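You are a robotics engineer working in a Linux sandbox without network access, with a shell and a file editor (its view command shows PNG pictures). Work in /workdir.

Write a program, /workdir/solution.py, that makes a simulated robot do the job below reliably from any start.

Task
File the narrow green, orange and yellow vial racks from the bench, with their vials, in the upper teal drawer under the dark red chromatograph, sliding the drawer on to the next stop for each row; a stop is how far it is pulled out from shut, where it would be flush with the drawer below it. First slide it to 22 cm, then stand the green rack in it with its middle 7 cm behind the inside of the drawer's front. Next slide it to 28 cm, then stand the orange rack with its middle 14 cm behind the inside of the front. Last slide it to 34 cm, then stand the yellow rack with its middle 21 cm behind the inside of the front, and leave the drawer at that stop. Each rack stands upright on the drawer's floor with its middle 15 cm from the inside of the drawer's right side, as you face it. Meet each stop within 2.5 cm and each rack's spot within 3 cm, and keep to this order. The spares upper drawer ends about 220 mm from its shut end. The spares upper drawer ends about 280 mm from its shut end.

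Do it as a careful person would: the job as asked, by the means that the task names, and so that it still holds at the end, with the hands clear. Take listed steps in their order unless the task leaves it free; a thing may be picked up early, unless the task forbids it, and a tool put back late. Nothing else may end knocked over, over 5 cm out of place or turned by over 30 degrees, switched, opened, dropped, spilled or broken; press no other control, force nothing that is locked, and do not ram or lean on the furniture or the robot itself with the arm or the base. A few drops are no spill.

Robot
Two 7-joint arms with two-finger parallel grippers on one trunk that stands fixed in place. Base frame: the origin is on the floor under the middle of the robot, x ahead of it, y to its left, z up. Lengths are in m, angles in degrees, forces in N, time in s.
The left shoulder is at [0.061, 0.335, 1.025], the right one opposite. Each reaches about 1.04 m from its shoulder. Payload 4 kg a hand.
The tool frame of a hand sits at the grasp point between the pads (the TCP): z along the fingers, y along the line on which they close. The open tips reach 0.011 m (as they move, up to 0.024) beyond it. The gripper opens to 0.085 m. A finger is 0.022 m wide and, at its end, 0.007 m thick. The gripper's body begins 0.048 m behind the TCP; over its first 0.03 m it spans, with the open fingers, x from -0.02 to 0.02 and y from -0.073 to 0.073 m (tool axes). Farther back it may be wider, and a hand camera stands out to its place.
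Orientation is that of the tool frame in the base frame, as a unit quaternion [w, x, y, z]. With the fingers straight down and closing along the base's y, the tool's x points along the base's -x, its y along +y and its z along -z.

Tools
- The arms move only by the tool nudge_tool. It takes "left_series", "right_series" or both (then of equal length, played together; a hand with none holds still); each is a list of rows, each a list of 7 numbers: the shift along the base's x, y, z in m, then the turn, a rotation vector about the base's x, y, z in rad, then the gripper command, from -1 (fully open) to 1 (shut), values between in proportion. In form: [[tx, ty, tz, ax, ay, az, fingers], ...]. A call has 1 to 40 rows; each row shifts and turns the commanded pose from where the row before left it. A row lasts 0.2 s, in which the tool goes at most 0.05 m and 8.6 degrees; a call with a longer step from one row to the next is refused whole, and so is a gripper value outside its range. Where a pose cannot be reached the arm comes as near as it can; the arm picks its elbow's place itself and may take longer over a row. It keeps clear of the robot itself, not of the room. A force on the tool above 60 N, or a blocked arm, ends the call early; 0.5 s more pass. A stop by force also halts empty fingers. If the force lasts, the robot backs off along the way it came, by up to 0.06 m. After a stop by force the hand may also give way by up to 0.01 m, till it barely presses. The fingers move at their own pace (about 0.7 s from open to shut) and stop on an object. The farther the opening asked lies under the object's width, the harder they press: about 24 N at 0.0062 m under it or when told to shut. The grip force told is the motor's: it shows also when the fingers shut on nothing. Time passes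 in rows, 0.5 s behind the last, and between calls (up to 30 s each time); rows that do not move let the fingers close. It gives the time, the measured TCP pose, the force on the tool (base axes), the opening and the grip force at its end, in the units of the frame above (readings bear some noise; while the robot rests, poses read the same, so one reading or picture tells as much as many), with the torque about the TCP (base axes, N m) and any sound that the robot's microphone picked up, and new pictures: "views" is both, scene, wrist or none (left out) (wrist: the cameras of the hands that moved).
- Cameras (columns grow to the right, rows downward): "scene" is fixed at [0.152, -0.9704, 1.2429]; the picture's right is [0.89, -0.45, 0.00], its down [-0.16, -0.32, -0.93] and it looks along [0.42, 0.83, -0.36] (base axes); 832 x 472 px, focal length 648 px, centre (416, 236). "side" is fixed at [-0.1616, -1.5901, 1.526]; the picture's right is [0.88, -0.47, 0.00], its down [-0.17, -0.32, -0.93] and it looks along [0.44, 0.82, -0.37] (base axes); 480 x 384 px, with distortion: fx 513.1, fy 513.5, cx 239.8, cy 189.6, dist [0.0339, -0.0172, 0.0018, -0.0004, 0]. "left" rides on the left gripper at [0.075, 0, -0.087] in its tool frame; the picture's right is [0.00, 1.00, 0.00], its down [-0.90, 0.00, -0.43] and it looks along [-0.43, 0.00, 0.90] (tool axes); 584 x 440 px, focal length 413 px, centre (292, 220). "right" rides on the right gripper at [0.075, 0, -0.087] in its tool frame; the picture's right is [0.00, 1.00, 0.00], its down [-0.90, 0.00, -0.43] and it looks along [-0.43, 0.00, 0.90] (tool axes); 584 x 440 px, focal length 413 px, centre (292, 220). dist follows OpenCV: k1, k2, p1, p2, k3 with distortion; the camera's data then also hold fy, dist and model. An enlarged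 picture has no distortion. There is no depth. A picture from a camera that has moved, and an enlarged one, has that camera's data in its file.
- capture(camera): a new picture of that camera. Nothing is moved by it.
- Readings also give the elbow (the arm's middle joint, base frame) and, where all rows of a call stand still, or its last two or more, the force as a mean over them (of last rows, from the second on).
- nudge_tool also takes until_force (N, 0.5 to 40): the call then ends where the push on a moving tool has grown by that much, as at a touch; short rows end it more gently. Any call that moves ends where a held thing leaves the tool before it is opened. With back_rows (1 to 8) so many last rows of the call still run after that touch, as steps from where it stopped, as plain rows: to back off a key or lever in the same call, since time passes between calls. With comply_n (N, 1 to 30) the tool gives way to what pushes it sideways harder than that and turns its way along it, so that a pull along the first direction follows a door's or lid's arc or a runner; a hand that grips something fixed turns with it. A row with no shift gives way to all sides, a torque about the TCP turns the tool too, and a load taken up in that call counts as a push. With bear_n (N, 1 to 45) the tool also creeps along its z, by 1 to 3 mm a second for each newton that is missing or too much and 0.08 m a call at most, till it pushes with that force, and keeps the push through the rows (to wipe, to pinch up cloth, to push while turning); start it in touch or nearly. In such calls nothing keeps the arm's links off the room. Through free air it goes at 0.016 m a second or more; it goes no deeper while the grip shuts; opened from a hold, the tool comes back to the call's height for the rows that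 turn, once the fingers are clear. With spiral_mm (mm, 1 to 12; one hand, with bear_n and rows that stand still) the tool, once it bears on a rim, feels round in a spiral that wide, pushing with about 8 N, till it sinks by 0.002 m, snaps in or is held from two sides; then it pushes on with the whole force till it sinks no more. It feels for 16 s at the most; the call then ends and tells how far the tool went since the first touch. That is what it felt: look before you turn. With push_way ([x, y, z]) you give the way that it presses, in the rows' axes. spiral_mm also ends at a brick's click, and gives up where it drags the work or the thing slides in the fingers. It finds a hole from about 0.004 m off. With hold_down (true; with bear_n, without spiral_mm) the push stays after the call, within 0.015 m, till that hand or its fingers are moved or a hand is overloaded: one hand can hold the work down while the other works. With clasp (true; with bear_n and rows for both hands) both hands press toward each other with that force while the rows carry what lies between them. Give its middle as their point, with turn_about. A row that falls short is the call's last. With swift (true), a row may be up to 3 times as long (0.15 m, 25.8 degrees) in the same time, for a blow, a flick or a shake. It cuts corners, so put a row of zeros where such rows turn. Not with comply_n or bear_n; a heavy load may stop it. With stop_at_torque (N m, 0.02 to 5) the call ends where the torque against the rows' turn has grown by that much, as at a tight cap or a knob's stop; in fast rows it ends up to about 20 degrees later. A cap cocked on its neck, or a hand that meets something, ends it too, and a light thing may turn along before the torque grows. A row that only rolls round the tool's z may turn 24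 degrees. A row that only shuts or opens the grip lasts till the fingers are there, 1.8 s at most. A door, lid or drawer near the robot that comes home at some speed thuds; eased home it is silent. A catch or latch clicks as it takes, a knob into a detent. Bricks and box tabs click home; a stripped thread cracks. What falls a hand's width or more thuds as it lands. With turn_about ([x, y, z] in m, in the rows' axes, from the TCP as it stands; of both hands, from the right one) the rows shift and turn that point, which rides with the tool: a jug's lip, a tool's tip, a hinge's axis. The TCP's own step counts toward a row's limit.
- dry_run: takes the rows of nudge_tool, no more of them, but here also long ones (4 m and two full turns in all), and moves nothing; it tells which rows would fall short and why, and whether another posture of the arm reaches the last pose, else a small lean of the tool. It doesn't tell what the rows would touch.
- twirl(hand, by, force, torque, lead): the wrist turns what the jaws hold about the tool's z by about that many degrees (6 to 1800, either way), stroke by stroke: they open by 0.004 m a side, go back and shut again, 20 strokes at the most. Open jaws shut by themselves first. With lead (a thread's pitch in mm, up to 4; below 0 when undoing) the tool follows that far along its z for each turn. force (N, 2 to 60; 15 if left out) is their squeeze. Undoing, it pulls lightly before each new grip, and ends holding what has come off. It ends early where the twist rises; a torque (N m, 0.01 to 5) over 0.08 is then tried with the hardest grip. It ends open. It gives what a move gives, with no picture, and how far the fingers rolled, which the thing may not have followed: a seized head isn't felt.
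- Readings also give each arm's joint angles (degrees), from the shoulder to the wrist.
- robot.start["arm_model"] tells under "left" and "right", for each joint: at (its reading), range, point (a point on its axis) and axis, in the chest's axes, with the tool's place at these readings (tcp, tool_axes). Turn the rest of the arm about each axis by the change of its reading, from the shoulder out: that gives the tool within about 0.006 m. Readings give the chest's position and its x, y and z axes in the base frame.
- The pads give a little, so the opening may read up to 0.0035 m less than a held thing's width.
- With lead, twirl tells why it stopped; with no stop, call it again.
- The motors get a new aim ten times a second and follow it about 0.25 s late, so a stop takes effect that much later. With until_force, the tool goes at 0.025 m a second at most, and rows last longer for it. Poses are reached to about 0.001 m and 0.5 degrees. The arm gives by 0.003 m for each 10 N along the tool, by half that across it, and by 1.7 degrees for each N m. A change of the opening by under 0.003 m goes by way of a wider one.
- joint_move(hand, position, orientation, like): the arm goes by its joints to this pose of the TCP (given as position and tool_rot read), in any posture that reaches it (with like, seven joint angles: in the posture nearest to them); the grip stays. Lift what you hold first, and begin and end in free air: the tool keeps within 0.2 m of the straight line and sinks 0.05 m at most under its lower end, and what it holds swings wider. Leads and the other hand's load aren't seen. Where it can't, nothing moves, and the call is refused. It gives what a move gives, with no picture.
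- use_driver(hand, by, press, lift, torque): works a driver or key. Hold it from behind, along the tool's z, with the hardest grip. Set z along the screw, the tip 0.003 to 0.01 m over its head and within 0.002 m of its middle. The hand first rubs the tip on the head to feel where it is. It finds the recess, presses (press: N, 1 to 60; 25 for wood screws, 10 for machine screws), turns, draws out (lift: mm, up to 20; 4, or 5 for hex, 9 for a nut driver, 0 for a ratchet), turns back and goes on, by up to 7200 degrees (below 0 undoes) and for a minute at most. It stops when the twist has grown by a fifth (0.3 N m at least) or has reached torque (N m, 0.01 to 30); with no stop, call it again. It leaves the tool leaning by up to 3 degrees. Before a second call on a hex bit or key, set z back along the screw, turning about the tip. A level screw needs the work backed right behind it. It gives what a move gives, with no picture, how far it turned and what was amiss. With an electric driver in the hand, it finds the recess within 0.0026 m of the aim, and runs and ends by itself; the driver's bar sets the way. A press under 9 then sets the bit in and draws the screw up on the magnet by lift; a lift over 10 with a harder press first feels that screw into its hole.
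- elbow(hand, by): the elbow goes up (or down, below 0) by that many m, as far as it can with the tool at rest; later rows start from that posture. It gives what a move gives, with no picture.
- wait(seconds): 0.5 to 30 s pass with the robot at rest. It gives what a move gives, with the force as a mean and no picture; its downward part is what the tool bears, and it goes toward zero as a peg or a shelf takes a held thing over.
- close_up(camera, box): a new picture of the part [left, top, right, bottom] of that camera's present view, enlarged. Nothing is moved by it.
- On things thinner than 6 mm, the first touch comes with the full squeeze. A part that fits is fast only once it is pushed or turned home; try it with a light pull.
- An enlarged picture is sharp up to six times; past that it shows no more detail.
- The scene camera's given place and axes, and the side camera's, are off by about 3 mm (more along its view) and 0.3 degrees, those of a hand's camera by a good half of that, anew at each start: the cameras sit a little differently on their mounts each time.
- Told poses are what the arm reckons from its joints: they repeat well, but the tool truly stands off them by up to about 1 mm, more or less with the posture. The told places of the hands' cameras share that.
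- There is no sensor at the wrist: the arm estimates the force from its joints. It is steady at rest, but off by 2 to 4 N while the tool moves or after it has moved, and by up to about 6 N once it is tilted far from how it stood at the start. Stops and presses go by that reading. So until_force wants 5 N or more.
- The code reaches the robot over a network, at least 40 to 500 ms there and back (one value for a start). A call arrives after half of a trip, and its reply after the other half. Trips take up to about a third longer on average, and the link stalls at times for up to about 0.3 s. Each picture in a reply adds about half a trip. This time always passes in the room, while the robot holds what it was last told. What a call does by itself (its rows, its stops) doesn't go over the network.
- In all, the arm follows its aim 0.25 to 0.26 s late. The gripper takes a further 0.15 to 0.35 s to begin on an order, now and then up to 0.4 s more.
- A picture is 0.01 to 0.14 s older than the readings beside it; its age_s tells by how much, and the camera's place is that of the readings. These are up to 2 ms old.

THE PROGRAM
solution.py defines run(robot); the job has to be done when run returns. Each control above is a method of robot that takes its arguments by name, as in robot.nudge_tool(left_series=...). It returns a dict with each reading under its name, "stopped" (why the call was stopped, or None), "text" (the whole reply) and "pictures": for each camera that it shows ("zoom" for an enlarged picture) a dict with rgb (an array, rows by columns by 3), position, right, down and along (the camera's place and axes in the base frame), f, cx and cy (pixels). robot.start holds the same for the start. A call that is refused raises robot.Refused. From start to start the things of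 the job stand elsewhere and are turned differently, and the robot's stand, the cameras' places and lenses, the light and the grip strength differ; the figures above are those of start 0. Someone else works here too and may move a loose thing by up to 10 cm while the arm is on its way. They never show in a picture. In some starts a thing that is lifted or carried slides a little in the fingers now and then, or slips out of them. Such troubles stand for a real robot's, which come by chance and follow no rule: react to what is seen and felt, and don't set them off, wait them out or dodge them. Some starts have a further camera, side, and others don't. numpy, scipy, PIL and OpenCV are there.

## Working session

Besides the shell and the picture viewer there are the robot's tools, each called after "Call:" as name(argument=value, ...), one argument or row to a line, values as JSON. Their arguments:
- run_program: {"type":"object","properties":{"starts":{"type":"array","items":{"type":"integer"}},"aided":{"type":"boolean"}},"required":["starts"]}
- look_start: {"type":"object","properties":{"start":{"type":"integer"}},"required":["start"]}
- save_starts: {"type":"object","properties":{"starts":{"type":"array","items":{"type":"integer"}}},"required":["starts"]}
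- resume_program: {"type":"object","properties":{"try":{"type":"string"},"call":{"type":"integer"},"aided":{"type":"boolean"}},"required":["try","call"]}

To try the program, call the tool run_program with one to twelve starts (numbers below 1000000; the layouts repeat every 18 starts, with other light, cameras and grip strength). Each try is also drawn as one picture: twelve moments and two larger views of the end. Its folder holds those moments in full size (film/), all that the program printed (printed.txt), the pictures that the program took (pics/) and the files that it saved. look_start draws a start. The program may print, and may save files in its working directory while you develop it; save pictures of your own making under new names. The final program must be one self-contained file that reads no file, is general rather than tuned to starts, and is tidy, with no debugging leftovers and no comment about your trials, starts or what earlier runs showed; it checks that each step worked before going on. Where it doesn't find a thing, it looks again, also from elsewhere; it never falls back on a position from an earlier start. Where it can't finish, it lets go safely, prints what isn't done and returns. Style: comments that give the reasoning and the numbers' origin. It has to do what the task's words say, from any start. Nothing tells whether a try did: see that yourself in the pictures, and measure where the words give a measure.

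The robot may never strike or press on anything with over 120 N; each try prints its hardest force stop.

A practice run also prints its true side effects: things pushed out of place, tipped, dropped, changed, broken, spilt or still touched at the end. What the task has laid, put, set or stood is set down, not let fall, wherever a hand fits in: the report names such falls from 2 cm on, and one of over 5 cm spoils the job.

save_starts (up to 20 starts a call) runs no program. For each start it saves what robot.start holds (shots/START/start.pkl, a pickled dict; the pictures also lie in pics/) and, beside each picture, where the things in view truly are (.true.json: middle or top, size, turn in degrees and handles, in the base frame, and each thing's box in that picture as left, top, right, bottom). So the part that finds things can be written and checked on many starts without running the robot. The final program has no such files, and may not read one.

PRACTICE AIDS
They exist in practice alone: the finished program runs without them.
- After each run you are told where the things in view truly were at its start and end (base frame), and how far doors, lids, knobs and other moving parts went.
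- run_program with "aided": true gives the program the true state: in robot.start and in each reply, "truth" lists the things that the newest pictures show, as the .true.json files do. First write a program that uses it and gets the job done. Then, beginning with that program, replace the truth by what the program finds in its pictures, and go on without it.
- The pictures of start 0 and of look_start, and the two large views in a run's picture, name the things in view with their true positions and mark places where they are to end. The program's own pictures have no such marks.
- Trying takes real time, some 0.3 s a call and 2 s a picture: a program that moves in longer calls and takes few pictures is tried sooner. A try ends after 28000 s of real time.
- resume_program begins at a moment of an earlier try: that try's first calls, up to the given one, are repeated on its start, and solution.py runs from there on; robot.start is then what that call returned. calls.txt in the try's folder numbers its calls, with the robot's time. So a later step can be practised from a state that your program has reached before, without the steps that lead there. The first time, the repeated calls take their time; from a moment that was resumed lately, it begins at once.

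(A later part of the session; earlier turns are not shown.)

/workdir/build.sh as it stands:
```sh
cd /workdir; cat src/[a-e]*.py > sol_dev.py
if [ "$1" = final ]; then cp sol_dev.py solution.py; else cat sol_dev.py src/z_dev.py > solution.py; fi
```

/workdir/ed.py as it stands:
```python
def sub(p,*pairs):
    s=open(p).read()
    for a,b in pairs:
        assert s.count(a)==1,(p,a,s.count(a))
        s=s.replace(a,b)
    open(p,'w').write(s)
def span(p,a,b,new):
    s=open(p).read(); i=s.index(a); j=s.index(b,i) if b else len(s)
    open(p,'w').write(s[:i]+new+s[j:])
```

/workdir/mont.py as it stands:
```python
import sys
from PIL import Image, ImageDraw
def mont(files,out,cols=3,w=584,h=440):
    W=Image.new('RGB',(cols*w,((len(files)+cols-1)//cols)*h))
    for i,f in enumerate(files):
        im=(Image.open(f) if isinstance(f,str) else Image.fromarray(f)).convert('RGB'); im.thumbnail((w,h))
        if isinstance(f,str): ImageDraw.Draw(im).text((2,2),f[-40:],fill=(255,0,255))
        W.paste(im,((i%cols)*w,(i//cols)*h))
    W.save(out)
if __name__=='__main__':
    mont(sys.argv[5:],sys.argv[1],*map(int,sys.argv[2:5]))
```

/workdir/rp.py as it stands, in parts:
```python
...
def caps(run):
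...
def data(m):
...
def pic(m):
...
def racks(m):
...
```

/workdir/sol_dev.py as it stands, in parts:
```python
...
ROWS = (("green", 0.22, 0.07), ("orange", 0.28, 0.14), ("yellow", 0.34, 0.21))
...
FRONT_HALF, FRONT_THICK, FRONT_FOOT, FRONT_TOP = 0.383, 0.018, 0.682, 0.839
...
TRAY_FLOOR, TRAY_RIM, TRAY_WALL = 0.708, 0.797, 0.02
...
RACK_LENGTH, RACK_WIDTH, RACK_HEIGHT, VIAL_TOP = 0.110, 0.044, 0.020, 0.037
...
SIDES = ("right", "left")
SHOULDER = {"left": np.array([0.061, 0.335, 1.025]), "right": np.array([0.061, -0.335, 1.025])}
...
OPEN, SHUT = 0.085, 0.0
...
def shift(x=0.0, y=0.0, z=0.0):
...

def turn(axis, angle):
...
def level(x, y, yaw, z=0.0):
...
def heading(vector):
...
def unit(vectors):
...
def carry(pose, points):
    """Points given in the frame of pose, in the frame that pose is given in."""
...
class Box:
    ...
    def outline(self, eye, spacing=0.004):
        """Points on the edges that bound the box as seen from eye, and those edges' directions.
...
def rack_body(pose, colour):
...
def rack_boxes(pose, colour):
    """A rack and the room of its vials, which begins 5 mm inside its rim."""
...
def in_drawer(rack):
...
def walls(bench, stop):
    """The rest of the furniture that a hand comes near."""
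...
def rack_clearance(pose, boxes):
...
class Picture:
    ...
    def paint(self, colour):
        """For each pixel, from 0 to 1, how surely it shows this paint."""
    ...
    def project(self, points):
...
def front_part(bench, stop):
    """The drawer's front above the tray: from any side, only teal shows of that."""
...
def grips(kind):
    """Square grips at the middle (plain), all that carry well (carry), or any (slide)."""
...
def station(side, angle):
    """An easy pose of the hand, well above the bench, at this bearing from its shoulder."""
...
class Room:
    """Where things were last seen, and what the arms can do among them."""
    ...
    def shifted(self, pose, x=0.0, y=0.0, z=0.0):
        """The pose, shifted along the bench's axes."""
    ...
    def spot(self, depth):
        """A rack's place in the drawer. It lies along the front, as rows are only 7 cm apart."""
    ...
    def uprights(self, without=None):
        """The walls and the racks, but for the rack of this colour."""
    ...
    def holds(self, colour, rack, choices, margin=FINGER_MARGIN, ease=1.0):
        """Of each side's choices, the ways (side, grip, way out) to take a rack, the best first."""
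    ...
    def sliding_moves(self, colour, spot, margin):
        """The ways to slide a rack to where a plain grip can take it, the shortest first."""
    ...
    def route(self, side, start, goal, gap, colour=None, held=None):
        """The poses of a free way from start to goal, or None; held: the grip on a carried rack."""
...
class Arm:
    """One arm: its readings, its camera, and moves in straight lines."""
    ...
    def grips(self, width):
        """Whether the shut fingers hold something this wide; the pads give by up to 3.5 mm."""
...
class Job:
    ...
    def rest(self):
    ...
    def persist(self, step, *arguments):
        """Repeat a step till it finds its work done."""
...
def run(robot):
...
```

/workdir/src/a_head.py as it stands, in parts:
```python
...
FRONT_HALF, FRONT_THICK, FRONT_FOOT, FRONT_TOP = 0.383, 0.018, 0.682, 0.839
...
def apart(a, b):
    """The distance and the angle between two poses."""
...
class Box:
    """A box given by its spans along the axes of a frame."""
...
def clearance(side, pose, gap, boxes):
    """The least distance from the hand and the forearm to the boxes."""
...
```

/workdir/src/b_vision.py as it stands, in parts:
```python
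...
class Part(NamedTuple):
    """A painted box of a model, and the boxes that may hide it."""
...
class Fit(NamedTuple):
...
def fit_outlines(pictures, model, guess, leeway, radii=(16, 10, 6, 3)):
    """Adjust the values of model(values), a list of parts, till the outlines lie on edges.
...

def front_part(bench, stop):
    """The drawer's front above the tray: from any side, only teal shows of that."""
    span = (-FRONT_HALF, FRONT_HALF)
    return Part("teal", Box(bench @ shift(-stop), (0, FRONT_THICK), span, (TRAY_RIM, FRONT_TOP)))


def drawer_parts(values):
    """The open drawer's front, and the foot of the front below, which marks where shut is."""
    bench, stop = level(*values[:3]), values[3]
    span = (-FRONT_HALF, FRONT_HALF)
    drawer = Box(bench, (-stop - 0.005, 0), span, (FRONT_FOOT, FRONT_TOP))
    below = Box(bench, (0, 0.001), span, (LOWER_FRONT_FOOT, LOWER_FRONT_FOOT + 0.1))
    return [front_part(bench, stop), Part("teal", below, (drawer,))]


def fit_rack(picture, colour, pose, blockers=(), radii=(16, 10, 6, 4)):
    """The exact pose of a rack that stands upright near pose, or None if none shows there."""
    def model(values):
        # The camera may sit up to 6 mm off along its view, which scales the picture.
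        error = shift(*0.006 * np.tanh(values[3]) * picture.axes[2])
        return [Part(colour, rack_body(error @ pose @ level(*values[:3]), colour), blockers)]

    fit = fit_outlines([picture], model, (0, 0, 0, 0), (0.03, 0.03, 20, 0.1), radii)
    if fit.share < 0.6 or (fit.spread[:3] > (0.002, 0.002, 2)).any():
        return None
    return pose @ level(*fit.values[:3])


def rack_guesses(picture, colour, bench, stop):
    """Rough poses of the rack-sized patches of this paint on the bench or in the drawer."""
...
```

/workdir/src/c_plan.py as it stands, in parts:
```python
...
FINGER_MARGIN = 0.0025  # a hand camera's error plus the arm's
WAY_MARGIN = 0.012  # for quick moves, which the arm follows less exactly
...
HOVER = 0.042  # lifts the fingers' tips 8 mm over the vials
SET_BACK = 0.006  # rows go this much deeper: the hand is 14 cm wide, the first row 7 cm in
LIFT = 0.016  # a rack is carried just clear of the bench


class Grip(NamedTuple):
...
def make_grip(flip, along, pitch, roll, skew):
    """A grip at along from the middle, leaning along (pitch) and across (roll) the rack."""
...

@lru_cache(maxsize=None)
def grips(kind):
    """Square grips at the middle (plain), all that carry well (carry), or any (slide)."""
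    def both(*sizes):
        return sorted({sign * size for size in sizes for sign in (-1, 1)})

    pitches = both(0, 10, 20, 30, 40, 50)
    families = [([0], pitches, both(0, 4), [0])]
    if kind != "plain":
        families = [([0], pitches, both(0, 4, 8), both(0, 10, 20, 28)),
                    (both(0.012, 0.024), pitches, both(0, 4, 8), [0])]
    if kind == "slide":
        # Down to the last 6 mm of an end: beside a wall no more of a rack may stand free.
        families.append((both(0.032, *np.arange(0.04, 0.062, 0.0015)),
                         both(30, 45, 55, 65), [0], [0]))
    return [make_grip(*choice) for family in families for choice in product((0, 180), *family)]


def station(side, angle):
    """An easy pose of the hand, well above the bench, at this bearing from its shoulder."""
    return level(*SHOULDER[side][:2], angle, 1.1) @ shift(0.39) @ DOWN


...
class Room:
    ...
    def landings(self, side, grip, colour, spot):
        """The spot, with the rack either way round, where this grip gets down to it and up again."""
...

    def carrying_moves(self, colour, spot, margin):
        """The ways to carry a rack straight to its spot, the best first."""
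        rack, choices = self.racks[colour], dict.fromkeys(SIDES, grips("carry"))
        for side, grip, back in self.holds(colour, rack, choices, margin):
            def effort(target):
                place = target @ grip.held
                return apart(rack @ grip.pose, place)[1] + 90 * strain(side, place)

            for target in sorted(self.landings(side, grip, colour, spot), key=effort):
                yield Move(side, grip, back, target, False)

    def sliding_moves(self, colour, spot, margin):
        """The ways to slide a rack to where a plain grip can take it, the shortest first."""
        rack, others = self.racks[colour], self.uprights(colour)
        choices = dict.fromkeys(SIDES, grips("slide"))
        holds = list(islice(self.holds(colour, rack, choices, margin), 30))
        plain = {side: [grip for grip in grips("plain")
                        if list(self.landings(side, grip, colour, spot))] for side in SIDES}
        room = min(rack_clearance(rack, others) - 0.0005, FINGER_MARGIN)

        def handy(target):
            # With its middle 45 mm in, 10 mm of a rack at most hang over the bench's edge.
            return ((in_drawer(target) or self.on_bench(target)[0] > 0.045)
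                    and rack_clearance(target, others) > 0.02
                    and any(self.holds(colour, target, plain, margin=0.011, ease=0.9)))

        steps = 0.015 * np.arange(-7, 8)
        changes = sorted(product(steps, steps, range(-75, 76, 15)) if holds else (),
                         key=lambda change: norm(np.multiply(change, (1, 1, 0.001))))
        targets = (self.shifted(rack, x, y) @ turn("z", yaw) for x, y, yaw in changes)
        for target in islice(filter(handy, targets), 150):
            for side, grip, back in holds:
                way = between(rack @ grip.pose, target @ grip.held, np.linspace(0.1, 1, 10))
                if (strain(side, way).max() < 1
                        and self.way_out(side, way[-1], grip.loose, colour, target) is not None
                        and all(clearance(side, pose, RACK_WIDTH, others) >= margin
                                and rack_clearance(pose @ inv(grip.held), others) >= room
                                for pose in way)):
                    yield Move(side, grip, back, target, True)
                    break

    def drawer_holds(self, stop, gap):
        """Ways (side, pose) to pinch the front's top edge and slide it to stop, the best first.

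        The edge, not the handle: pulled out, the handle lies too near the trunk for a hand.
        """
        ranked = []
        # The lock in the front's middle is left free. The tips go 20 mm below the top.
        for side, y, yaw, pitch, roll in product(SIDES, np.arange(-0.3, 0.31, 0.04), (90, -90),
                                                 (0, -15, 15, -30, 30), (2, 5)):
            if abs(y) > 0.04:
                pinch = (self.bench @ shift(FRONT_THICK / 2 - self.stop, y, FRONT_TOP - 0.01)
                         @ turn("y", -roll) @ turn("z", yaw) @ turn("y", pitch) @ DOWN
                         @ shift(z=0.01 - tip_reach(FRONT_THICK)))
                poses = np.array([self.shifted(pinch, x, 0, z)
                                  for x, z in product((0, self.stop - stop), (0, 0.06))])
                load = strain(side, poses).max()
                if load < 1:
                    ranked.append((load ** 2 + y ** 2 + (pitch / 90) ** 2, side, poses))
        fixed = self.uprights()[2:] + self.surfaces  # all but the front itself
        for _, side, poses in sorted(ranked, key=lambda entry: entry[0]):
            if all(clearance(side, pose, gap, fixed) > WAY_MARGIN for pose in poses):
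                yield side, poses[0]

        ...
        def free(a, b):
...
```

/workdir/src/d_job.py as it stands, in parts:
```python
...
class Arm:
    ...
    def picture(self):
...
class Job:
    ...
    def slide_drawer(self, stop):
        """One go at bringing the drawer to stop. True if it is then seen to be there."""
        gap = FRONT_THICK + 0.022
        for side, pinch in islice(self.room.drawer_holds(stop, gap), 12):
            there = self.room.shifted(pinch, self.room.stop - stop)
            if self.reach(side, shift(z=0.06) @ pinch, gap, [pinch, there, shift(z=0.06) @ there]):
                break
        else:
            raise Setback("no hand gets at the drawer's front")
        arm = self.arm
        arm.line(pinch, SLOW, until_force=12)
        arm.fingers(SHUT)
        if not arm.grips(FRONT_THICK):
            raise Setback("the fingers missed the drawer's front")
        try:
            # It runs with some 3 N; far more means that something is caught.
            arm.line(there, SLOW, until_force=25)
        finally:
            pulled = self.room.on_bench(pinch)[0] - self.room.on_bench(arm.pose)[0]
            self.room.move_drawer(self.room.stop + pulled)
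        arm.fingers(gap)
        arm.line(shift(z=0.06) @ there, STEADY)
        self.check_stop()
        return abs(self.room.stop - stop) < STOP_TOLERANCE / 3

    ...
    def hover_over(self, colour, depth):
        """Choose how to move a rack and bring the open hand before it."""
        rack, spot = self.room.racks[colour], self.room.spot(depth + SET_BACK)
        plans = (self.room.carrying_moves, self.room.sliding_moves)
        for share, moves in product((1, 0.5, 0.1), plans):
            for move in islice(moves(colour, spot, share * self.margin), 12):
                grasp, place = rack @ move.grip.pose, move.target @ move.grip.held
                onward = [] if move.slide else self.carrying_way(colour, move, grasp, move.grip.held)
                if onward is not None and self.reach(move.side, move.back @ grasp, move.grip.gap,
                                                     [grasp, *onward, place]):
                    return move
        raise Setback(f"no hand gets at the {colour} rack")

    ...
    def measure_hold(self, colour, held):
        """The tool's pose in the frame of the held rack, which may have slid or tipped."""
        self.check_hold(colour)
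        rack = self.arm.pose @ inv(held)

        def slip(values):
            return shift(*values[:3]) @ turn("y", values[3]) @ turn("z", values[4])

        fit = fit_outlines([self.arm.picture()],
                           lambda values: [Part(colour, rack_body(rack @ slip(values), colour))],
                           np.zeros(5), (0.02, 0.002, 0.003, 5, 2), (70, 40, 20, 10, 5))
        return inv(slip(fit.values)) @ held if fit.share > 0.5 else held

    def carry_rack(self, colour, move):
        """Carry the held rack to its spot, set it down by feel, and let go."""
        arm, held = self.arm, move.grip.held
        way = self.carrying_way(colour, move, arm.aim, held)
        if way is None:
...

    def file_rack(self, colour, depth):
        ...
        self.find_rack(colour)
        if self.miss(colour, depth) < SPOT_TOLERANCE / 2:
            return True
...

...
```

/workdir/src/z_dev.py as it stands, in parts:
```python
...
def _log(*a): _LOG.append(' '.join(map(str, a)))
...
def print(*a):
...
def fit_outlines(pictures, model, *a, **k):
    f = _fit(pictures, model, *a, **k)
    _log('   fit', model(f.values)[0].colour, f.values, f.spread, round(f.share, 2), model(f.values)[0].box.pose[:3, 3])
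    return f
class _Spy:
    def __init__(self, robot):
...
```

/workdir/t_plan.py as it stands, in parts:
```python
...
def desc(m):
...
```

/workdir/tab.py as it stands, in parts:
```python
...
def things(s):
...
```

```bash
cd /workdir && sed -n '/34 cm/,/^145/p' runs/008_start20/log.txt | cut -c1-180; sed -n '/^162/,$p' runs/008_start20/log.txt | cut -c1-180; echo; sed -n '1,/22 cm/p' runs/008_start29/log.txt | grep -E 'PIC|fit' | cut -c1-150;  grep -B2 'Done: slide' runs/008_start29/log.txt | cut -c1-100; python3 - <<'EOF'
from rp import *
import subprocess
C=caps('runs/008_start29'); print(list(C))
f=[C[n]['file'] for n in list(C)[:6]]+[C[104]['file']]
subprocess.run(['python3','mont.py','pics/m.png','4','438','330']+f)
EOF
```

```text
Done: slide the drawer to 34 cm.
115 219.9 l 9 [0.6935, 0.0442, 1.1334] [36, 28, 4, 67, 25, 51, -43] 0.0853 [0.9, 1.3, -1.1] 
116 PIC left [0.3373, ([0.515, 0.146, 0.718], -92.0, 0), ([0.578, 0.151, 0.718], 90.0, 0), ([0.83, -0.08, 0.885], -90.0, 0)]
   fit yellow [ 0.0038  0.0014 -0.0356 -1.5473] [0.0003 0.0002 0.2602 0.7443] 0.86 [ 0.8294 -0.08    0.8903]
   fit blue [ 0.0082  0.0055 -0.2278 -0.5578] [0.0004 0.0004 0.2947 0.207 ] 0.9 [0.952  0.1902 0.8879]
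118 225.1 l 15 [0.4143, 0.502, 1.0988] [-12, 11, 18, 85, -4, 85, 5] 0.0853 [0.3, 0.2, 1.1] 
119 227.0 l 5 [0.3366, 0.613, 1.0988] [-25, 12, 27, 84, -5, 85, 6] 0.0853 [0.9, -0.5, 0.9] 
121 232.7 r 19 [0.815, -0.1229, 0.9475] [-2, 64, -15, 31, -26, 70, 62] 0.0853 [-0.6, 0.2, 1.7] 
122 PIC right [0.3373, ([0.515, 0.146, 0.718], -92.0, 0), ([0.578, 0.151, 0.718], 90.0, 0), ([0.83, -0.08, 0.885], -90.0, 0), ([0.95, 0.19, 0.885], -93.0, 0)]
   fit yellow [0.0012 0.0008 0.0132 0.3614] [0.0001 0.0001 0.1036 0.0652] 0.92 [ 0.8302 -0.0782  0.883 ]
123 234.4 r 2 [0.8145, -0.1212, 0.947] [-2, 64, -15, 32, -26, 70, 62] 0.0853 [0.2, 0.6, 1.0] 
124 238.3 r 8 [0.8265, -0.0872, 0.9054] [1, 69, -14, 28, -26, 68, 61] 0.0853 [-1.6, 0.7, 2.7] 
125 240.8 r 2 [0.8272, -0.0869, 0.9089] [1, 69, -14, 28, -25, 68, 61] 0.0473 [0.4, -0.2, 5.0] 
126 242.3 r 2 [0.8261, -0.086, 0.921] [2, 69, -14, 26, -25, 70, 60] 0.0467 [0.6, 1.8, 2.8] 
127 246.1 r 15 [0.6614, 0.1392, 0.9214] [18, 66, -20, 35, -22, 71, 68] 0.0467 [-0.7, 0.2, 0.3] 
128 PIC right [0.3373, ([0.515, 0.146, 0.718], -92.0, 0), ([0.578, 0.151, 0.718], 90.0, 0), ([0.658, 0.148, 0.897], -80.0, 0)]
   fit yellow [-0.0157 -0.0005 -0.0067  0.4276 10.758 ] [0.0003 0.0002 0.0009 1.5568 0.4275] 0.77 [0.6603 0.1326 0.8939]
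129 248.2 r 4 [0.6619, 0.1539, 0.9208] [19, 59, -17, 49, -26, 55, 62] 0.0467 [1.5, 0.8, 0.3] 
130 250.6 r 8 [0.662, 0.154, 0.7975] [18, 69, -20, 53, -27, 44, 71] 0.0467 [1.8, -1.1, 0.0] 
131 PIC right [0.3373, ([0.515, 0.146, 0.718], -92.0, 0), ([0.578, 0.151, 0.718], 90.0, 0), ([0.66, 0.164, 0.774], -90.0, 1)]
   fit yellow [0.0003 0.0001 0.0001 0.4558 0.1612] [0.0003 0.0002 0.0008 1.3307 0.3582] 0.78 [0.6598 0.1483 0.77  ]
132 252.3 r 2 [0.6621, 0.153, 0.7963] [18, 69, -20, 53, -27, 44, 71] 0.0467 [0.7, -2.3, 1.3] 
133 253.9 r 4 [0.662, 0.1529, 0.7565] [17, 73, -21, 53, -28, 41, 74] 0.0467 [-1.0, -0.9, 1.4] 
134 258.8 r 29 [0.6629, 0.1536, 0.7419] [17, 74, -22, 53, -28, 40, 75] 0.0467 [0.2, 0.5, 2.6] stopped in row 21 (right hand): the force on the tool changed by as much as was asked;
135 260.4 r 2 [0.6629, 0.1536, 0.7418] [17, 74, -22, 53, -28, 40, 75] 0.0575 [-0.4, -0.9, 1.9] 
136 263.6 r 12 [0.6621, 0.1539, 0.9445] [18, 58, -19, 48, -24, 57, 60] 0.0575 [0.5, -0.1, 1.5] 
138 265.9 r 5 [0.5659, 0.1038, 0.9968] [34, 43, -5, 54, -6, 70, 44] 0.0853 [1.3, 1.8, 0.8] 
139 PIC right [0.3373, ([0.515, 0.146, 0.718], -92.0, 0), ([0.578, 0.151, 0.718], 90.0, 0), ([0.661, 0.164, 0.718], -91.0, 0)]
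   fit green [ 0.001  -0.0004  0.2616  1.6502] [0.0003 0.0003 0.3937 0.9196] 0.7 [0.5153 0.1471 0.7125]
   fit orange [ 0.0002  0.0006 -0.0906  0.2347] [0.0003 0.0001 0.2334 0.212 ] 0.93 [0.5777 0.1511 0.7166]
   fit yellow [ 0.0007 -0.0002 -0.2036  1.0789] [0.0003 0.0003 0.349  0.5029] 0.74 [0.6614 0.1637 0.7133]
141 271.3 r 17 [0.5663, 0.1039, 0.9969] [44, 58, 22, 22, -19, 101, -81] 0.0853 [-1.4, -0.3, 1.4] 
142 276.3 r 20 [0.3361, -0.6104, 1.101] [-8, 14, 50, 85, -11, 87, 13] 0.0853 [-1.4, 1.5, 0.4] 
144 281.4 l 19 [0.6606, 0.166, 0.775] [10, 59, -12, 64, 12, 59, 68] 0.0581 [-1.9, 1.2, 0.3] 
145 PIC left [0.3373, ([0.515, 0.146, 0.718], -92.0, 0), ([0.578, 0.151, 0.718], 90.0, 0), ([0.661, 0.164, 0.718], -91.0, 0)]
162 311.1 l 2 [0.6528, 0.1654, 0.7486] [8, 60, -16, 66, 16, 55, 66] 0.044 [0.1, 0.5, -2.0] 
163 312.1 l 1 [0.653, 0.1654, 0.749] [8, 60, -16, 66, 16, 55, 66] 0.044 [0.8, 0.3, -1.4] 
164 313.8 l 4 [0.6604, 0.147, 0.7858] [10, 59, -16, 62, 16, 61, 65] 0.044 [-0.9, -0.7, -1.0] 
165 PIC left [0.3373, ([0.515, 0.146, 0.718], -92.0, 0), ([0.578, 0.151, 0.718], 90.0, 0), ([0.66, 0.146, 0.771], -91.0, 0)]
   fit yellow [-0.0007 -0.0003  0.0029  0.0935 -0.2765] [0.0001 0.0001 0.0002 0.355  0.0953] 0.96 [0.6607 0.1463 0.7735]
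166 315.5 l 2 [0.6593, 0.1479, 0.7854] [10, 59, -16, 62, 15, 61, 64] 0.044 [-1.4, 0.9, -0.9] 
167 316.7 l 2 [0.6595, 0.1478, 0.7829] [10, 59, -16, 62, 16, 61, 64] 0.044 [-0.2, 1.9, 1.3] 
168 PIC left [0.3373, ([0.515, 0.146, 0.718], -92.0, 0), ([0.578, 0.151, 0.718], 90.0, 0), ([0.659, 0.146, 0.768], -90.0, 0)]
   fit yellow [-0.0002 -0.0001  0.0004 -0.0322  0.0361] [0.0001 0.0001 0.0002 0.375  0.1026] 0.96 [0.66   0.1469 0.7711]
169 318.4 l 2 [0.6595, 0.1477, 0.7817] [10, 59, -16, 62, 16, 61, 64] 0.044 [0.2, 1.1, 1.1] 
170 320.2 l 4 [0.6586, 0.1478, 0.7406] [10, 62, -15, 64, 16, 56, 64] 0.044 [1.0, 0.2, 0.9] 
171 323.9 l 29 [0.6598, 0.1476, 0.7328] [10, 63, -15, 63, 16, 56, 64] 0.044 [1.3, 1.1, 2.2] stopped in row 15 (left hand): the force on the tool changed by as much as was asked; th
172 325.8 l 2 [0.6598, 0.1476, 0.7327] [10, 63, -15, 63, 16, 56, 64] 0.0543 [2.0, 1.1, 1.4] 
173 329.1 l 12 [0.6591, 0.148, 0.9374] [10, 50, -18, 51, 14, 81, 66] 0.0543 [-1.5, 0.1, -0.6] 
175 332.9 l 13 [0.569, 0.1525, 1.0022] [22, 27, 2, 79, 2, 65, -21] 0.0853 [-0.3, 1.3, -0.5] 
176 PIC left [0.3373, ([0.515, 0.146, 0.718], -92.0, 0), ([0.578, 0.151, 0.718], 90.0, 0), ([0.659, 0.146, 0.718], -90.0, 0)]
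   fit green [ 0.     -0.0025  0.4892  0.1004] [0.0003 0.0003 0.4982 0.1362] 0.42 [0.5177 0.1459 0.7174]
   fit orange [-0.0001 -0.0004 -0.1567 -0.0491] [0.0002 0.0002 0.2169 0.0968] 0.91 [0.5795 0.1501 0.7183]
   fit yellow [ 0.0001  0.0009  0.4476 -0.1002] [0.0002 0.0003 0.1687 0.1154] 0.95 [0.6612 0.1451 0.7186]
Done: file the yellow rack.
178 337.7 l 15 [0.3354, 0.6104, 1.0985] [-23, 11, 29, 85, -5, 85, 7] 0.0853 [-0.6, 0.1, 1.2] 
Done: take the hands clear.

3 PIC right [0.08, ([0.669, 0.313, 0.885], 0.0, 0), ([0.68, 0.21, 0.885], -90.0, 0), ([0.68, 0.07, 0.885], -90.0, 0)]
4 PIC left [0.08, ([0.669, 0.313, 0.885], 0.0, 0), ([0.68, 0.21, 0.885], -90.0, 0), ([0.68, 0.07, 0.885], -90.0, 0)]
5 PIC scene [0.08, ([0.669, 0.313, 0.885], 0.0, 0), ([0.68, 0.21, 0.885], -90.0, 0), ([0.68, 0.07, 0.885], -90.0, 0)]
   fit teal [ 0.5995  0.4884 -0.1225  0.0823] [0.0013 0.0005 0.0729 0.0013] 0.49 [0.5262 0.4886 0.818 ]
17 PIC right [0.08, ([0.669, 0.313, 0.885], 0.0, 0), ([0.68, 0.21, 0.885], -90.0, 0), ([0.68, 0.07, 0.885], -90.0, 0)]
20 PIC right [0.08, ([0.669, 0.313, 0.885], 0.0, 0), ([0.68, 0.21, 0.885], -90.0, 0), ([0.68, 0.07, 0.885], -90.0, 0)]
   fit teal [0.6036 0.4892 0.0125 0.0859] [0.0003 0.0002 0.043  0.0003] 0.66 [0.5267 0.4892 0.818 ]
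33 PIC left [0.216, ([0.669, 0.313, 0.885], 0.0, 0), ([0.68, 0.21, 0.885], -90.0, 0), ([0.68, 0.07, 0.885], -90.0, 0)]
   fit teal [0.2232] [0.0002] 0.59 [0.3894 0.4892 0.818 ]
33 PIC left [0.216, ([0.669, 0.313, 0.885], 0.0, 0), ([0.68, 0.21, 0.885], -90.0, 0), ([0.68, 0.07, 
   fit teal [0.2232] [0.0002] 0.59 [0.3894 0.4892 0.818 ]
Done: slide the drawer to 22 cm.
--
69 PIC left [0.2766, ([0.426, 0.298, 0.718], -90.0, 0), ([0.68, 0.21, 0.885], -90.0, 0), ([0.68, 0.0
   fit teal [0.2838] [0.0002] 0.53 [0.3288 0.4892 0.818 ]
Done: slide the drawer to 28 cm.
[3, 4, 5, 17, 20, 33, 36, 39, 47, 50, 58, 69, 72, 75, 82, 85, 93, 104, 124, 140, 156]
```

View /workdir/pics/m.png

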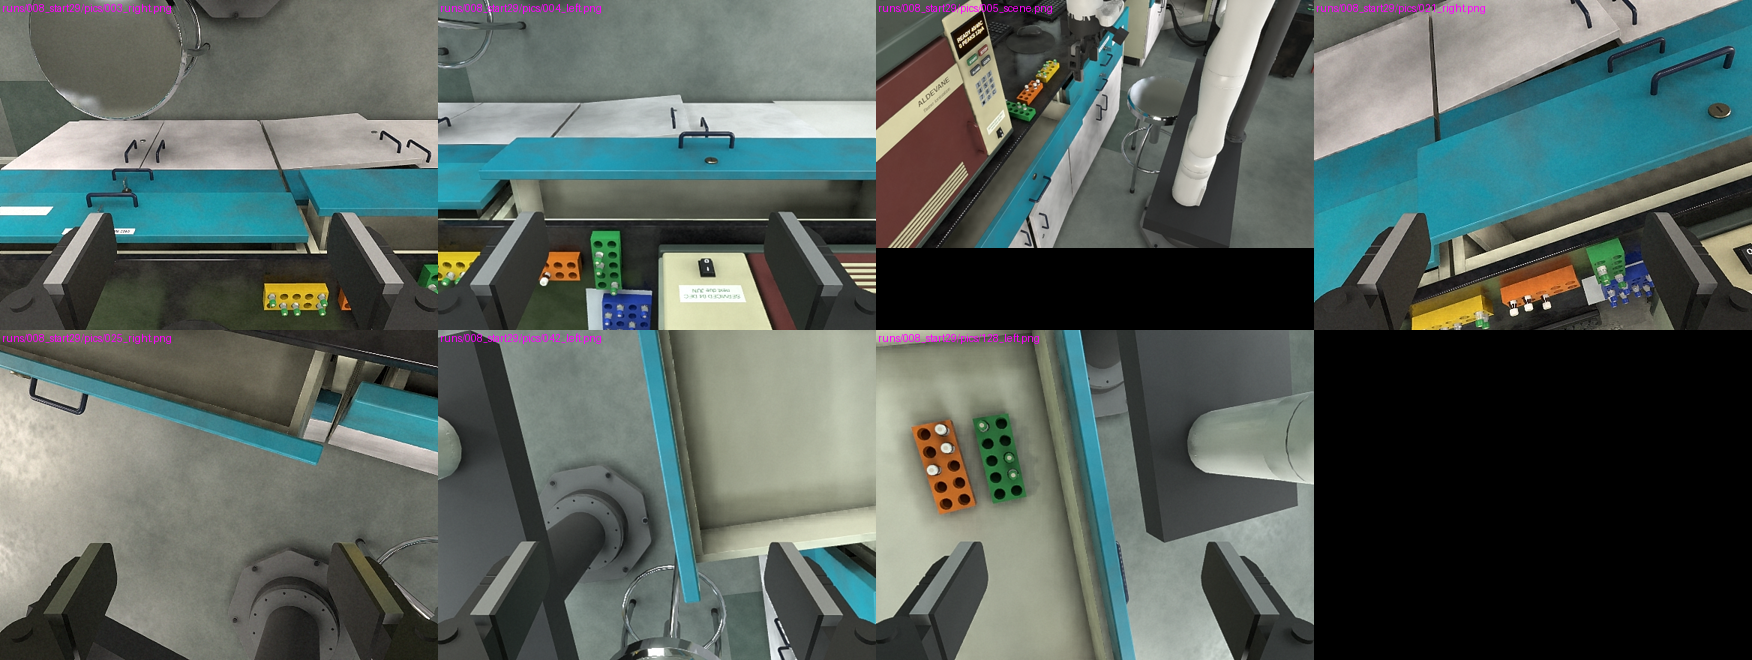

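```bash
cd /workdir && python3 - <<'EOF'
from rp import *
from sol_dev import *
import cv2
C=caps('runs/008_start29'); m=C[104]; p=pic(m); rgb=data(m)['rgb'].copy(); print(p.eye)
part=front_part(level(.6,.489,0),.3349); l,_=part.box.outline(p.eye); mask=np.uint8(np.dstack([p.paint('teal')*200]*3))
for u,v in p.project(carry(part.box.pose,l)):
    for im in (rgb,mask): cv2.circle(im,(int(round(u)),int(round(v))),1,(255,0,0),-1)
rows=[np.hstack([rgb,mask])]
C=caps('runs/008_start20'); r2=[]
for n in (122,128):
    m=C[n]; p=pic(m); rgb=data(m)['rgb'].copy()
    for r in racks(m):
        b=rack_body(r,'green'); l,_=b.outline(p.eye,.003)
        for u,v in p.project(carry(b.pose,l)): cv2.circle(rgb,(int(round(u)),int(round(v))),1,(255,0,0),-1)
    r2.append(rgb)
Image.fromarray(np.vstack(rows+[np.hstack(r2)])).save('pics/dbg.png')
EOF
```

```text
[0.356  0.2897 1.1484]
```

View /workdir/pics/dbg.png

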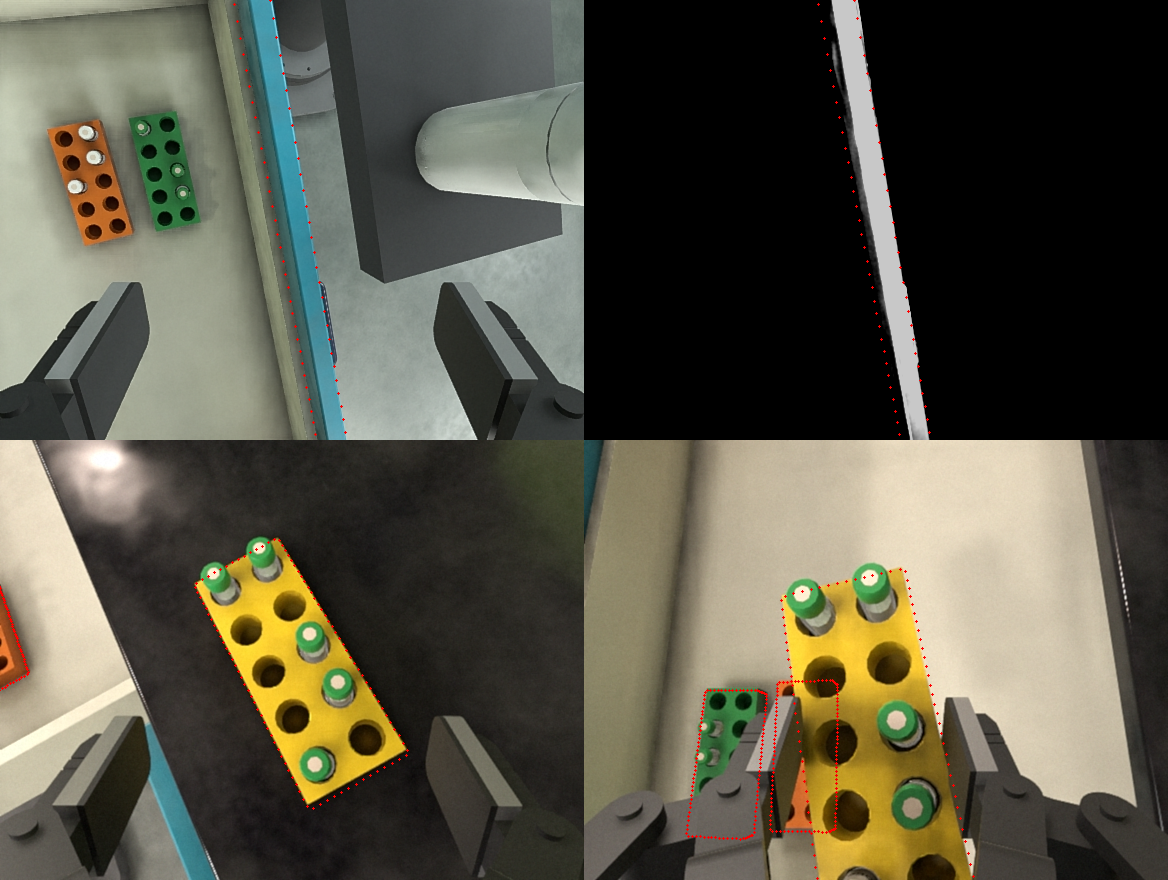

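```bash
cd /workdir && cat > t_sim.py <<'EOF'
"""Offline: the whole job with a fake robot, true poses plus noise."""
import sys,time
import sol_dev as S
from sol_dev import *
from tab import things
from t_plan import desc
class Fake:
    class Refused(Exception): pass
    def __init__(s):
        s.start={'arm_model':{h:{'axis':[[0,0,1]]*7} for h in SIDES}}; s.P={h:station(h,45*np.sign(SHOULDER[h][1])) for h in SIDES}; s.width=RACK_WIDTH; s.rows=0
        for h in SIDES: s.start.update(s.read(h,-1))
    def read(s,h,g):
        x,y,z,w=Rotation.from_matrix(s.P[h][:3,:3]).as_quat()
        return {h+'_position':list(s.P[h][:3,3]),h+'_tool_rot':[w,x,y,z],h+'_finger_gap':s.width if g>.99 else (1-g)/2*OPEN,h+'_joint angles':[heading(s.P[h][:3,3]-SHOULDER[h])]+[0]*6,'stopped':None,'text':''}
    def nudge_tool(s,**k):
        h='left' if 'left_series' in k else 'right'
        for r in k[h+'_series']:
            P=s.P[h].copy(); P[:3,3]+=r[:3]; P[:3,:3]=Rotation.from_rotvec(r[3:6]).as_matrix()@P[:3,:3]; s.P[h]=P; s.rows+=1
            if s.held and 'until_force' in k and (P@inv(s.held[1]))[2,3]<TRAY_FLOOR: return s.read(h,r[6])|{'stopped':'touch'}
        if s.held: s.true[s.held[0]]=s.P[h]@inv(s.held[1])
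        if r[6]<.99: s.held=None
        return s.read(h,r[6])
    held=None
    def dry_run(s,**k): return {'text':''}
def layout(s):
    T=things(s); dr=[t for t in T if t['name']=='spares upper drawer' and 'handles' in t][0]
    u=-unit(np.array(dr['axis'])); h=np.array(dr['handles'][0])+.108*u; v=np.array([*h[:2],heading(u),.08]); B=level(*v[:3])
    r=sorted([inv(B)@level(*t['centre'][:2],t['yaw'],.875) for t in T if t['name']=='vial rack'],key=lambda p:-p[1,3])
    return v,dict(zip(('green','orange','yellow'),r),blue=level(.2,-.149,-3,.875))
def one(seed,mode):
    rng=np.random.default_rng(seed); v,R=layout(seed%18); note=''
    if 'w' in mode: v[:3]+=rng.uniform(-1,1,3)*[.03,.05,5]; note+=str(v[:3].round(3))
    if 'm' in mode:
        c=ROWS[rng.integers(3)][0]
        while True:
            a=rng.uniform(0,360); p=shift(*carry(turn('z',a),[rng.uniform(.03,.1),0,0]))@R[c]@turn('z',rng.uniform(-25,25))
            if p[0,3]>.04 and rack_clearance(p,walls(np.eye(4),.08)+[b for k in R if k!=c for b in rack_boxes(R[k],k)])>.005: break
        R[c]=p; note+=f' {c}{p[:2,3].round(3)}{heading(p[:3,0]):.0f}'
    B=level(*v[:3]); rob=Fake(); rob.true={c:B@p for c,p in R.items()}; out=[]
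    noisy=lambda p,k:shift(*rng.normal(0,k,2))@p@turn('z',rng.normal(0,300*k))
    class J(Job):
        def measure_stop(s,p): return True
        def slide_drawer(s,stop):
            rob.width=FRONT_THICK; old=s.room.stop
            try: return super().slide_drawer(stop)
            finally:
                rob.width=RACK_WIDTH; rob.true={c:s.room.shifted(p,old-s.room.stop) if in_drawer(p) else p for c,p in rob.true.items()}
        def note_racks(s,p,*a):
            s.room.racks.update({c:noisy(p,.002) for c,p in rob.true.items()}); return list(rob.true)
        def measure_hold(s,c,held): return held
        def take(s,c,d):
            m=super().take(c,d); rob.held=(c,m.grip.held); out.append(c[0]+':'+desc(m)); return m
    Arm.picture=lambda s:True
    S.fit_rack=lambda p,c,*a,**k:noisy(rob.true[c],.0015)
    sb=[]; S.print=lambda *a:sb.append(a[0])
    job=J(rob); job.room=Room(v+rng.normal(0,1)*np.array([.002,0,0,.002])+rng.normal(0,1,4)*[.001,.0013,.1,0]); t=time.time()
    try:
        for c,stop,depth in ROWS:
            job.persist(job.slide_drawer,stop); job.persist(job.file_rack,c,depth)
        job.rest(); res='ok'
    except Setback as e: res='FAIL'
    if 'v' in mode or res!='ok' or sb: print(seed,seed%18,note,res,rob.rows,round(time.time()-t),' | '.join(out),set(sb),flush=True)
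    return res=='ok',job
if __name__=='__main__':
    a,b=map(int,sys.argv[2:4]); r=[one(s,sys.argv[1])[0] for s in range(a,b)]; print(sum(r),'of',len(r))
EOF
cat > t1.py <<'EOF'
from sol_dev import *
from t_plan import desc
room=Room([0.6507,-0.0626,0.176,.22])
room.racks=dict(green=level(.7255,-.1737,-.3,.875),orange=level(.7284,-.3383,90,.875),yellow=level(.7289,-.4789,90,.875),blue=level(.8496,-.2073,-3,.875))
for mg in (.006,.003,.0006):
    H=list(islice(room.holds('green',room.racks['green'],dict.fromkeys(SIDES,grips('slide')),mg),30)); print(mg,len(H))
    for m in islice(room.sliding_moves('green',room.spot(.076),mg),2):
        print(desc(m), room.route(m.side,station(m.side,0),m.back@room.racks['green']@m.grip.pose,m.grip.gap) is not None)
print(rack_clearance(room.racks['green'],room.uprights('green')))
EOF
OPENBLAS_NUM_THREADS=1 python3 t1.py
```

```text
0.006 14
0.003 30
0.0006 30
-0.002944149376530092
```

```bash
cd /workdir && python3 - <<'EOF'
from ed import *
span('src/b_vision.py','def front_part(','def drawer_parts(','''def front_part(bench, stop):
    """The drawer's front. Its inner face, dull and shaded, is taken as hidden by the tray."""
    drawer = bench @ shift(-stop)
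    front = Box(drawer, (0, FRONT_THICK), (-FRONT_HALF, FRONT_HALF), (FRONT_FOOT, FRONT_TOP))
    tray = Box(drawer, (FRONT_THICK, 0.5), (-1, 1), (0, FRONT_TOP - 0.003))
    return Part("teal", front, (tray,))


''')
span('src/c_plan.py','@lru_cache(maxsize=None)\ndef grips','def station(','''@lru_cache(maxsize=None)
def grips(worst=np.inf):
    """The grips to choose from, up to this cost."""
    def both(*sizes):
        return sorted({sign * size for size in sizes for sign in (-1, 1)})

    pitches = both(0, 10, 20, 30, 40, 50)
    families = (([0], pitches, both(0, 4, 8), both(0, 10, 20, 28)),
                (both(0.012, 0.024, 0.034), pitches, both(0, 6), [0]),
                # Down to the last 5 mm of an end: beside a wall no more may stand free.
                (both(*np.arange(0.04, 0.063, 0.0015)), both(30, 40, 50, 60), [0], [0]))
    made = (make_grip(*choice) for family in families for choice in product((0, 180), *family))
    return [grip for grip in made if grip.cost <= worst]


''')
sub('src/c_plan.py',
('LIFT = 0.016  # a rack is carried just clear of the bench\n','''LIFT = 0.016  # a rack is carried just clear of the bench
FIRM, FAIR = 0.9, 2.0  # the costs up to which a grip carries well, and at a pinch
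'''),
('def carrying_moves(self, colour, spot, margin):','def carrying_moves(self, colour, spot, margin, worst):'),
('grips("carry")','grips(worst)'),('grips("slide")','grips()'),
('def sliding_moves(self, colour, spot, margin):','def sliding_moves(self, colour, spot, margin, worst):'),
('to where a plain grip can take it','to where a square grip can carry it'),
('''        plain = {side: [grip for grip in grips("plain")
                        if list(self.landings(side, grip, colour, spot))] for side in SIDES}
''','''        square = {side: [grip for grip in grips(worst) if np.allclose(grip.pose, grip.held)
                         and list(self.landings(side, grip, colour, spot))] for side in SIDES}
'''),
('plain, margin=0.011, ease=0.9','square, margin + 0.004, ease=0.9'),
('rack_clearance(target, others) > 0.02','rack_clearance(target, others) > 0.005'),
('''    def carrying_moves(''','''    def free_spot(self, colour, depth):
        """The spot, moved back as far as the fingers need to pass the row before."""
        for extra in SET_BACKS:
            spot = self.spot(depth + extra)
            if rack_clearance(spot, self.uprights(colour)) > 0.024:
                break
        return spot

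    def carrying_moves('''),
('''SET_BACK = 0.006  # rows go this much deeper: the hand is 14 cm wide, the first row 7 cm in
''','''# Rows go a little deeper than asked: the hand is 14 cm wide, the first row only 7 cm in.
SET_BACKS = np.arange(0.006, 0.019, 0.002)
'''))
sub('src/d_job.py',
('self.room.spot(depth + SET_BACK)','self.room.free_spot(colour, depth)'),
('''        for share, moves in product((1, 0.5, 0.1), plans):
            for move in islice(moves(colour, spot, share * self.margin), 12):
''','''        demands = ((1, FIRM), (0.5, FIRM), (0.5, FAIR), (0.1, FAIR))
        for (share, worst), moves in product(demands, plans):
            for move in islice(moves(colour, spot, share * self.margin, worst), 12):
'''),
('gap = FRONT_THICK + 0.022','gap = FRONT_THICK + 0.04'),
('SPOT_TOLERANCE / 2','SPOT_TOLERANCE - 0.008'))
span('src/d_job.py','        fit = fit_outlines([self.arm.picture()],','    def carry_rack','''        def model(values):
            return [Part(colour, rack_body(rack @ slip(values), colour))]

        # The long sides are found from afar. The end is half hidden by vials, so it is
        # tried in several places, lest a hole's rim be taken for it.
        pictures, leeway = [self.arm.picture()], (0.02, 0.002, 0.003, 3, 5)
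        sides = fit_outlines(pictures, model, np.zeros(5), leeway, (70, 40, 20, 10)).values
        fit = max((fit_outlines(pictures, model, [along, *sides[1:]], leeway, (14, 8, 4))
                   for along in sorted(0.006 * np.arange(-5, 6), key=abs)), key=lambda fit: fit.share)
        return inv(slip(fit.values)) @ held if fit.share > 0.5 else held

''')
sub('src/z_dev.py',("""    _log('   fit',""","""    if len(f.values) != 5: _log('   fit',"""),("class _Spy:","""_mh = Job.measure_hold
def _measure_hold(self, colour, held):
    h = _mh(self, colour, held); r = self.arm.pose @ inv(h)
    _log('   hold', r[:3, 3], round(heading(r[:3, 0]), 1), round(np.degrees(np.arccos(min(r[2, 2], 1))), 1), 'change', np.array(apart(inv(h), inv(held))))
    return h
Job.measure_hold = _measure_hold
class _Spy:"""))
EOF
sh build.sh; export OPENBLAS_NUM_THREADS=1; (timeout 560 python3 t_sim.py v 0 18 > /tmp/a.txt 2>&1 &  timeout 560 python3 t_sim.py n 18 54 > /tmp/b.txt 2>&1; wait); cat /tmp/a.txt /tmp/b.txt | cut -c1-330
```

```text
0 0  ok 585 4 g:r SLIDE c2.47 p50 r-0 s0 a-40 | g:r  c0.14 p10 r4 s0 a-0 | o:r  c0.11 p0 r4 s0 a0 | y:r  c0.14 p10 r4 s0 a-0 set()
1 1  ok 555 3 g:l  c0.52 p20 r6 s0 a-12 | o:l  c0.67 p20 r4 s20 a-0 | y:r  c0.81 p-30 r-3 s20 a0 set()
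2 2  ok 700 6 g:l SLIDE c2.50 p40 r-0 s0 a-43 | g:l  c0.81 p50 r-0 s10 a-0 | o:l SLIDE c1.76 p40 r6 s28 a-0 | o:l  c0.47 p30 r3 s10 a-0 | y:r SLIDE c1.00 p-40 r3 s20 a0 | y:r  c0.47 p-30 r-3 s10 a0 set()
3 3  ok 605 5 g:l SLIDE c3.62 p40 r-0 s0 a-54 | g:l  c0.56 p40 r-0 s10 a-0 | o:l  c0.67 p20 r8 s10 a-0 | y:r  c0.81 p-30 r-3 s20 a0 set()
4 4  FAIL 0 2  {"Setback: no hand gets at the drawer's front."}
5 5  FAIL 0 2  {"Setback: no hand gets at the drawer's front."}
6 6  ok 583 4 g:r SLIDE c3.45 p40 r-0 s0 a-52 | g:r  c0.36 p30 r-0 s10 a-0 | o:r  c0.11 p0 r4 s0 a0 | y:r  c0.14 p10 r4 s0 a-0 set()
7 7  ok 625 5 g:l SLIDE c1.08 p40 r-0 s0 a-24 | g:r  c0.33 p20 r4 s10 a-0 | o:r  c0.47 p-30 r3 s10 a0 | y:r  c0.44 p0 r8 s0 a0 set()
8 8  FAIL 0 1  {"Setback: no hand gets at the drawer's front."}
9 9  FAIL 0 2  {"Setback: no hand gets at the drawer's front."}
10 10  FAIL 0 2  {"Setback: no hand gets at the drawer's front."}
11 11  ok 554 2 g:l  c0.00 p0 r-0 s0 a0 | o:l  c0.00 p0 r-0 s0 a0 | y:l  c0.03 p10 r-0 s0 a-0 set()
12 12  ok 571 3 g:l  c0.11 p20 r-0 s0 a-0 | o:l  c0.67 p20 r8 s10 a-0 | y:r  c0.81 p-30 r-3 s20 a0 set()
13 13  ok 581 4 g:r SLIDE c1.08 p40 r-0 s0 a-24 | g:r  c0.60 p40 r-0 s0 a-12 | o:r  c0.11 p0 r4 s0 a0 | y:r  c0.14 p10 r4 s0 a-0 set()
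14 14  ok 639 6 g:l SLIDE c5.03 p50 r-0 s0 a-63 | g:r  c0.89 p30 r-0 s0 a-24 | o:r  c0.47 p-30 r3 s10 a0 | y:r  c0.44 p0 r8 s0 a0 set()
15 15  FAIL 0 1  {"Setback: no hand gets at the drawer's front."}
16 16  FAIL 0 2  {"Setback: no hand gets at the drawer's front."}
17 17  ok 584 4 g:r SLIDE c2.22 p40 r-0 s0 a-40 | g:r  c0.66 p30 r5 s0 a-12 | o:r  c0.00 p0 r0 s0 a-0 | y:r  c0.00 p0 r0 s0 a-0 set()
11 of 18
18 0  FAIL 0 2  {"Setback: no hand gets at the drawer's front."}
19 1  FAIL 0 2  {"Setback: no hand gets at the drawer's front."}
20 2  FAIL 0 2  {"Setback: no hand gets at the drawer's front."}
22 4  FAIL 0 2  {"Setback: no hand gets at the drawer's front."}
26 8  FAIL 0 1  {"Setback: no hand gets at the drawer's front."}
28 10  FAIL 0 2  {"Setback: no hand gets at the drawer's front."}
29 11  FAIL 0 1  {"Setback: no hand gets at the drawer's front."}
31 13  FAIL 0 2  {"Setback: no hand gets at the drawer's front."}
35 17  FAIL 0 1  {"Setback: no hand gets at the drawer's front."}
36 0  FAIL 0 2  {"Setback: no hand gets at the drawer's front."}
40 4  FAIL 0 2  {"Setback: no hand gets at the drawer's front."}
41 5  FAIL 0 2  {"Setback: no hand gets at the drawer's front."}
45 9  FAIL 0 2  {"Setback: no hand gets at the drawer's front."}
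46 10  FAIL 0 2  {"Setback: no hand gets at the drawer's front."}
47 11  FAIL 0 1  {"Setback: no hand gets at the drawer's front."}
48 12  FAIL 0 2  {"Setback: no hand gets at the drawer's front."}
51 15  FAIL 0 1  {"Setback: no hand gets at the drawer's front."}
52 16  FAIL 0 2  {"Setback: no hand gets at the drawer's front."}
18 of 36
```

```bash
cd /workdir && python3 - <<'EOF'
from ed import *
sub('src/d_job.py',('gap = FRONT_THICK + 0.04','gap = FRONT_THICK + min(self.room.stop / 4, 0.04)  # less while the bench\'s edge is near'))
sub('src/c_plan.py',('clearance(side, pose, gap, fixed) > WAY_MARGIN','clearance(side, pose, gap, fixed) > FINGER_MARGIN'),('(0, -15, 15, -30, 30), (2, 5)','(0, -15, 15, -30, 30), (3, 8)'))
EOF
sh build.sh; export OPENBLAS_NUM_THREADS=1; (timeout 560 python3 t_sim.py m 100 172 > /tmp/a.txt 2>&1 &  timeout 560 python3 t_sim.py n 0 90 > /tmp/b.txt 2>&1; wait); cat /tmp/a.txt /tmp/b.txt | cut -c1-330
```

```text
100 10  yellow[ 0.151 -0.431]-75 ok 700 6 g:l SLIDE c1.53 p30 r-0 s0 a-34 | g:l  c0.60 p40 r-0 s0 a-12 | o:r  c0.22 p-20 r4 s0 a0 | o:r  c0.25 p-10 r4 s10 a0 | y:r  c0.47 p30 r3 s10 a-0 {'Setback: no free way to carry the orange rack.'}
101 11  green[ 0.074 -0.14 ]-20 FAIL 153 111  {'Setback: no hand gets at the green rack.'}
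154 10  green[ 0.087 -0.16 ]1 ok 748 9 g:l SLIDE c1.58 p50 r4 s0 a-24 | g:l SLIDE c1.73 p40 r-0 s0 a-34 | g:r  c0.22 p20 r-0 s10 a-0 | o:r  c0.22 p-20 r4 s0 a0 | o:r  c0.33 p-20 r4 s10 a0 | y:r  c0.11 p0 r4 s0 a-0 {'Setback: no free way to carry the orange rack.'}
71 of 72
46 10  ok 690 6 g:l SLIDE c1.33 p50 r-0 s0 a-24 | g:l  c0.56 p40 r-0 s10 a-0 | o:r  c0.22 p-20 r4 s0 a0 | o:r  c0.25 p-10 r4 s10 a0 | y:r  c0.11 p0 r4 s0 a-0 {'Setback: no free way to carry the orange rack.'}
64 10  ok 681 6 g:l SLIDE c1.73 p40 r-0 s0 a-34 | g:l  c0.36 p30 r-0 s10 a-0 | o:r  c0.22 p-20 r4 s0 a0 | o:r  c0.25 p-10 r4 s10 a0 | y:r  c0.11 p0 r4 s0 a-0 {'Setback: no free way to carry the orange rack.'}
90 of 90
```

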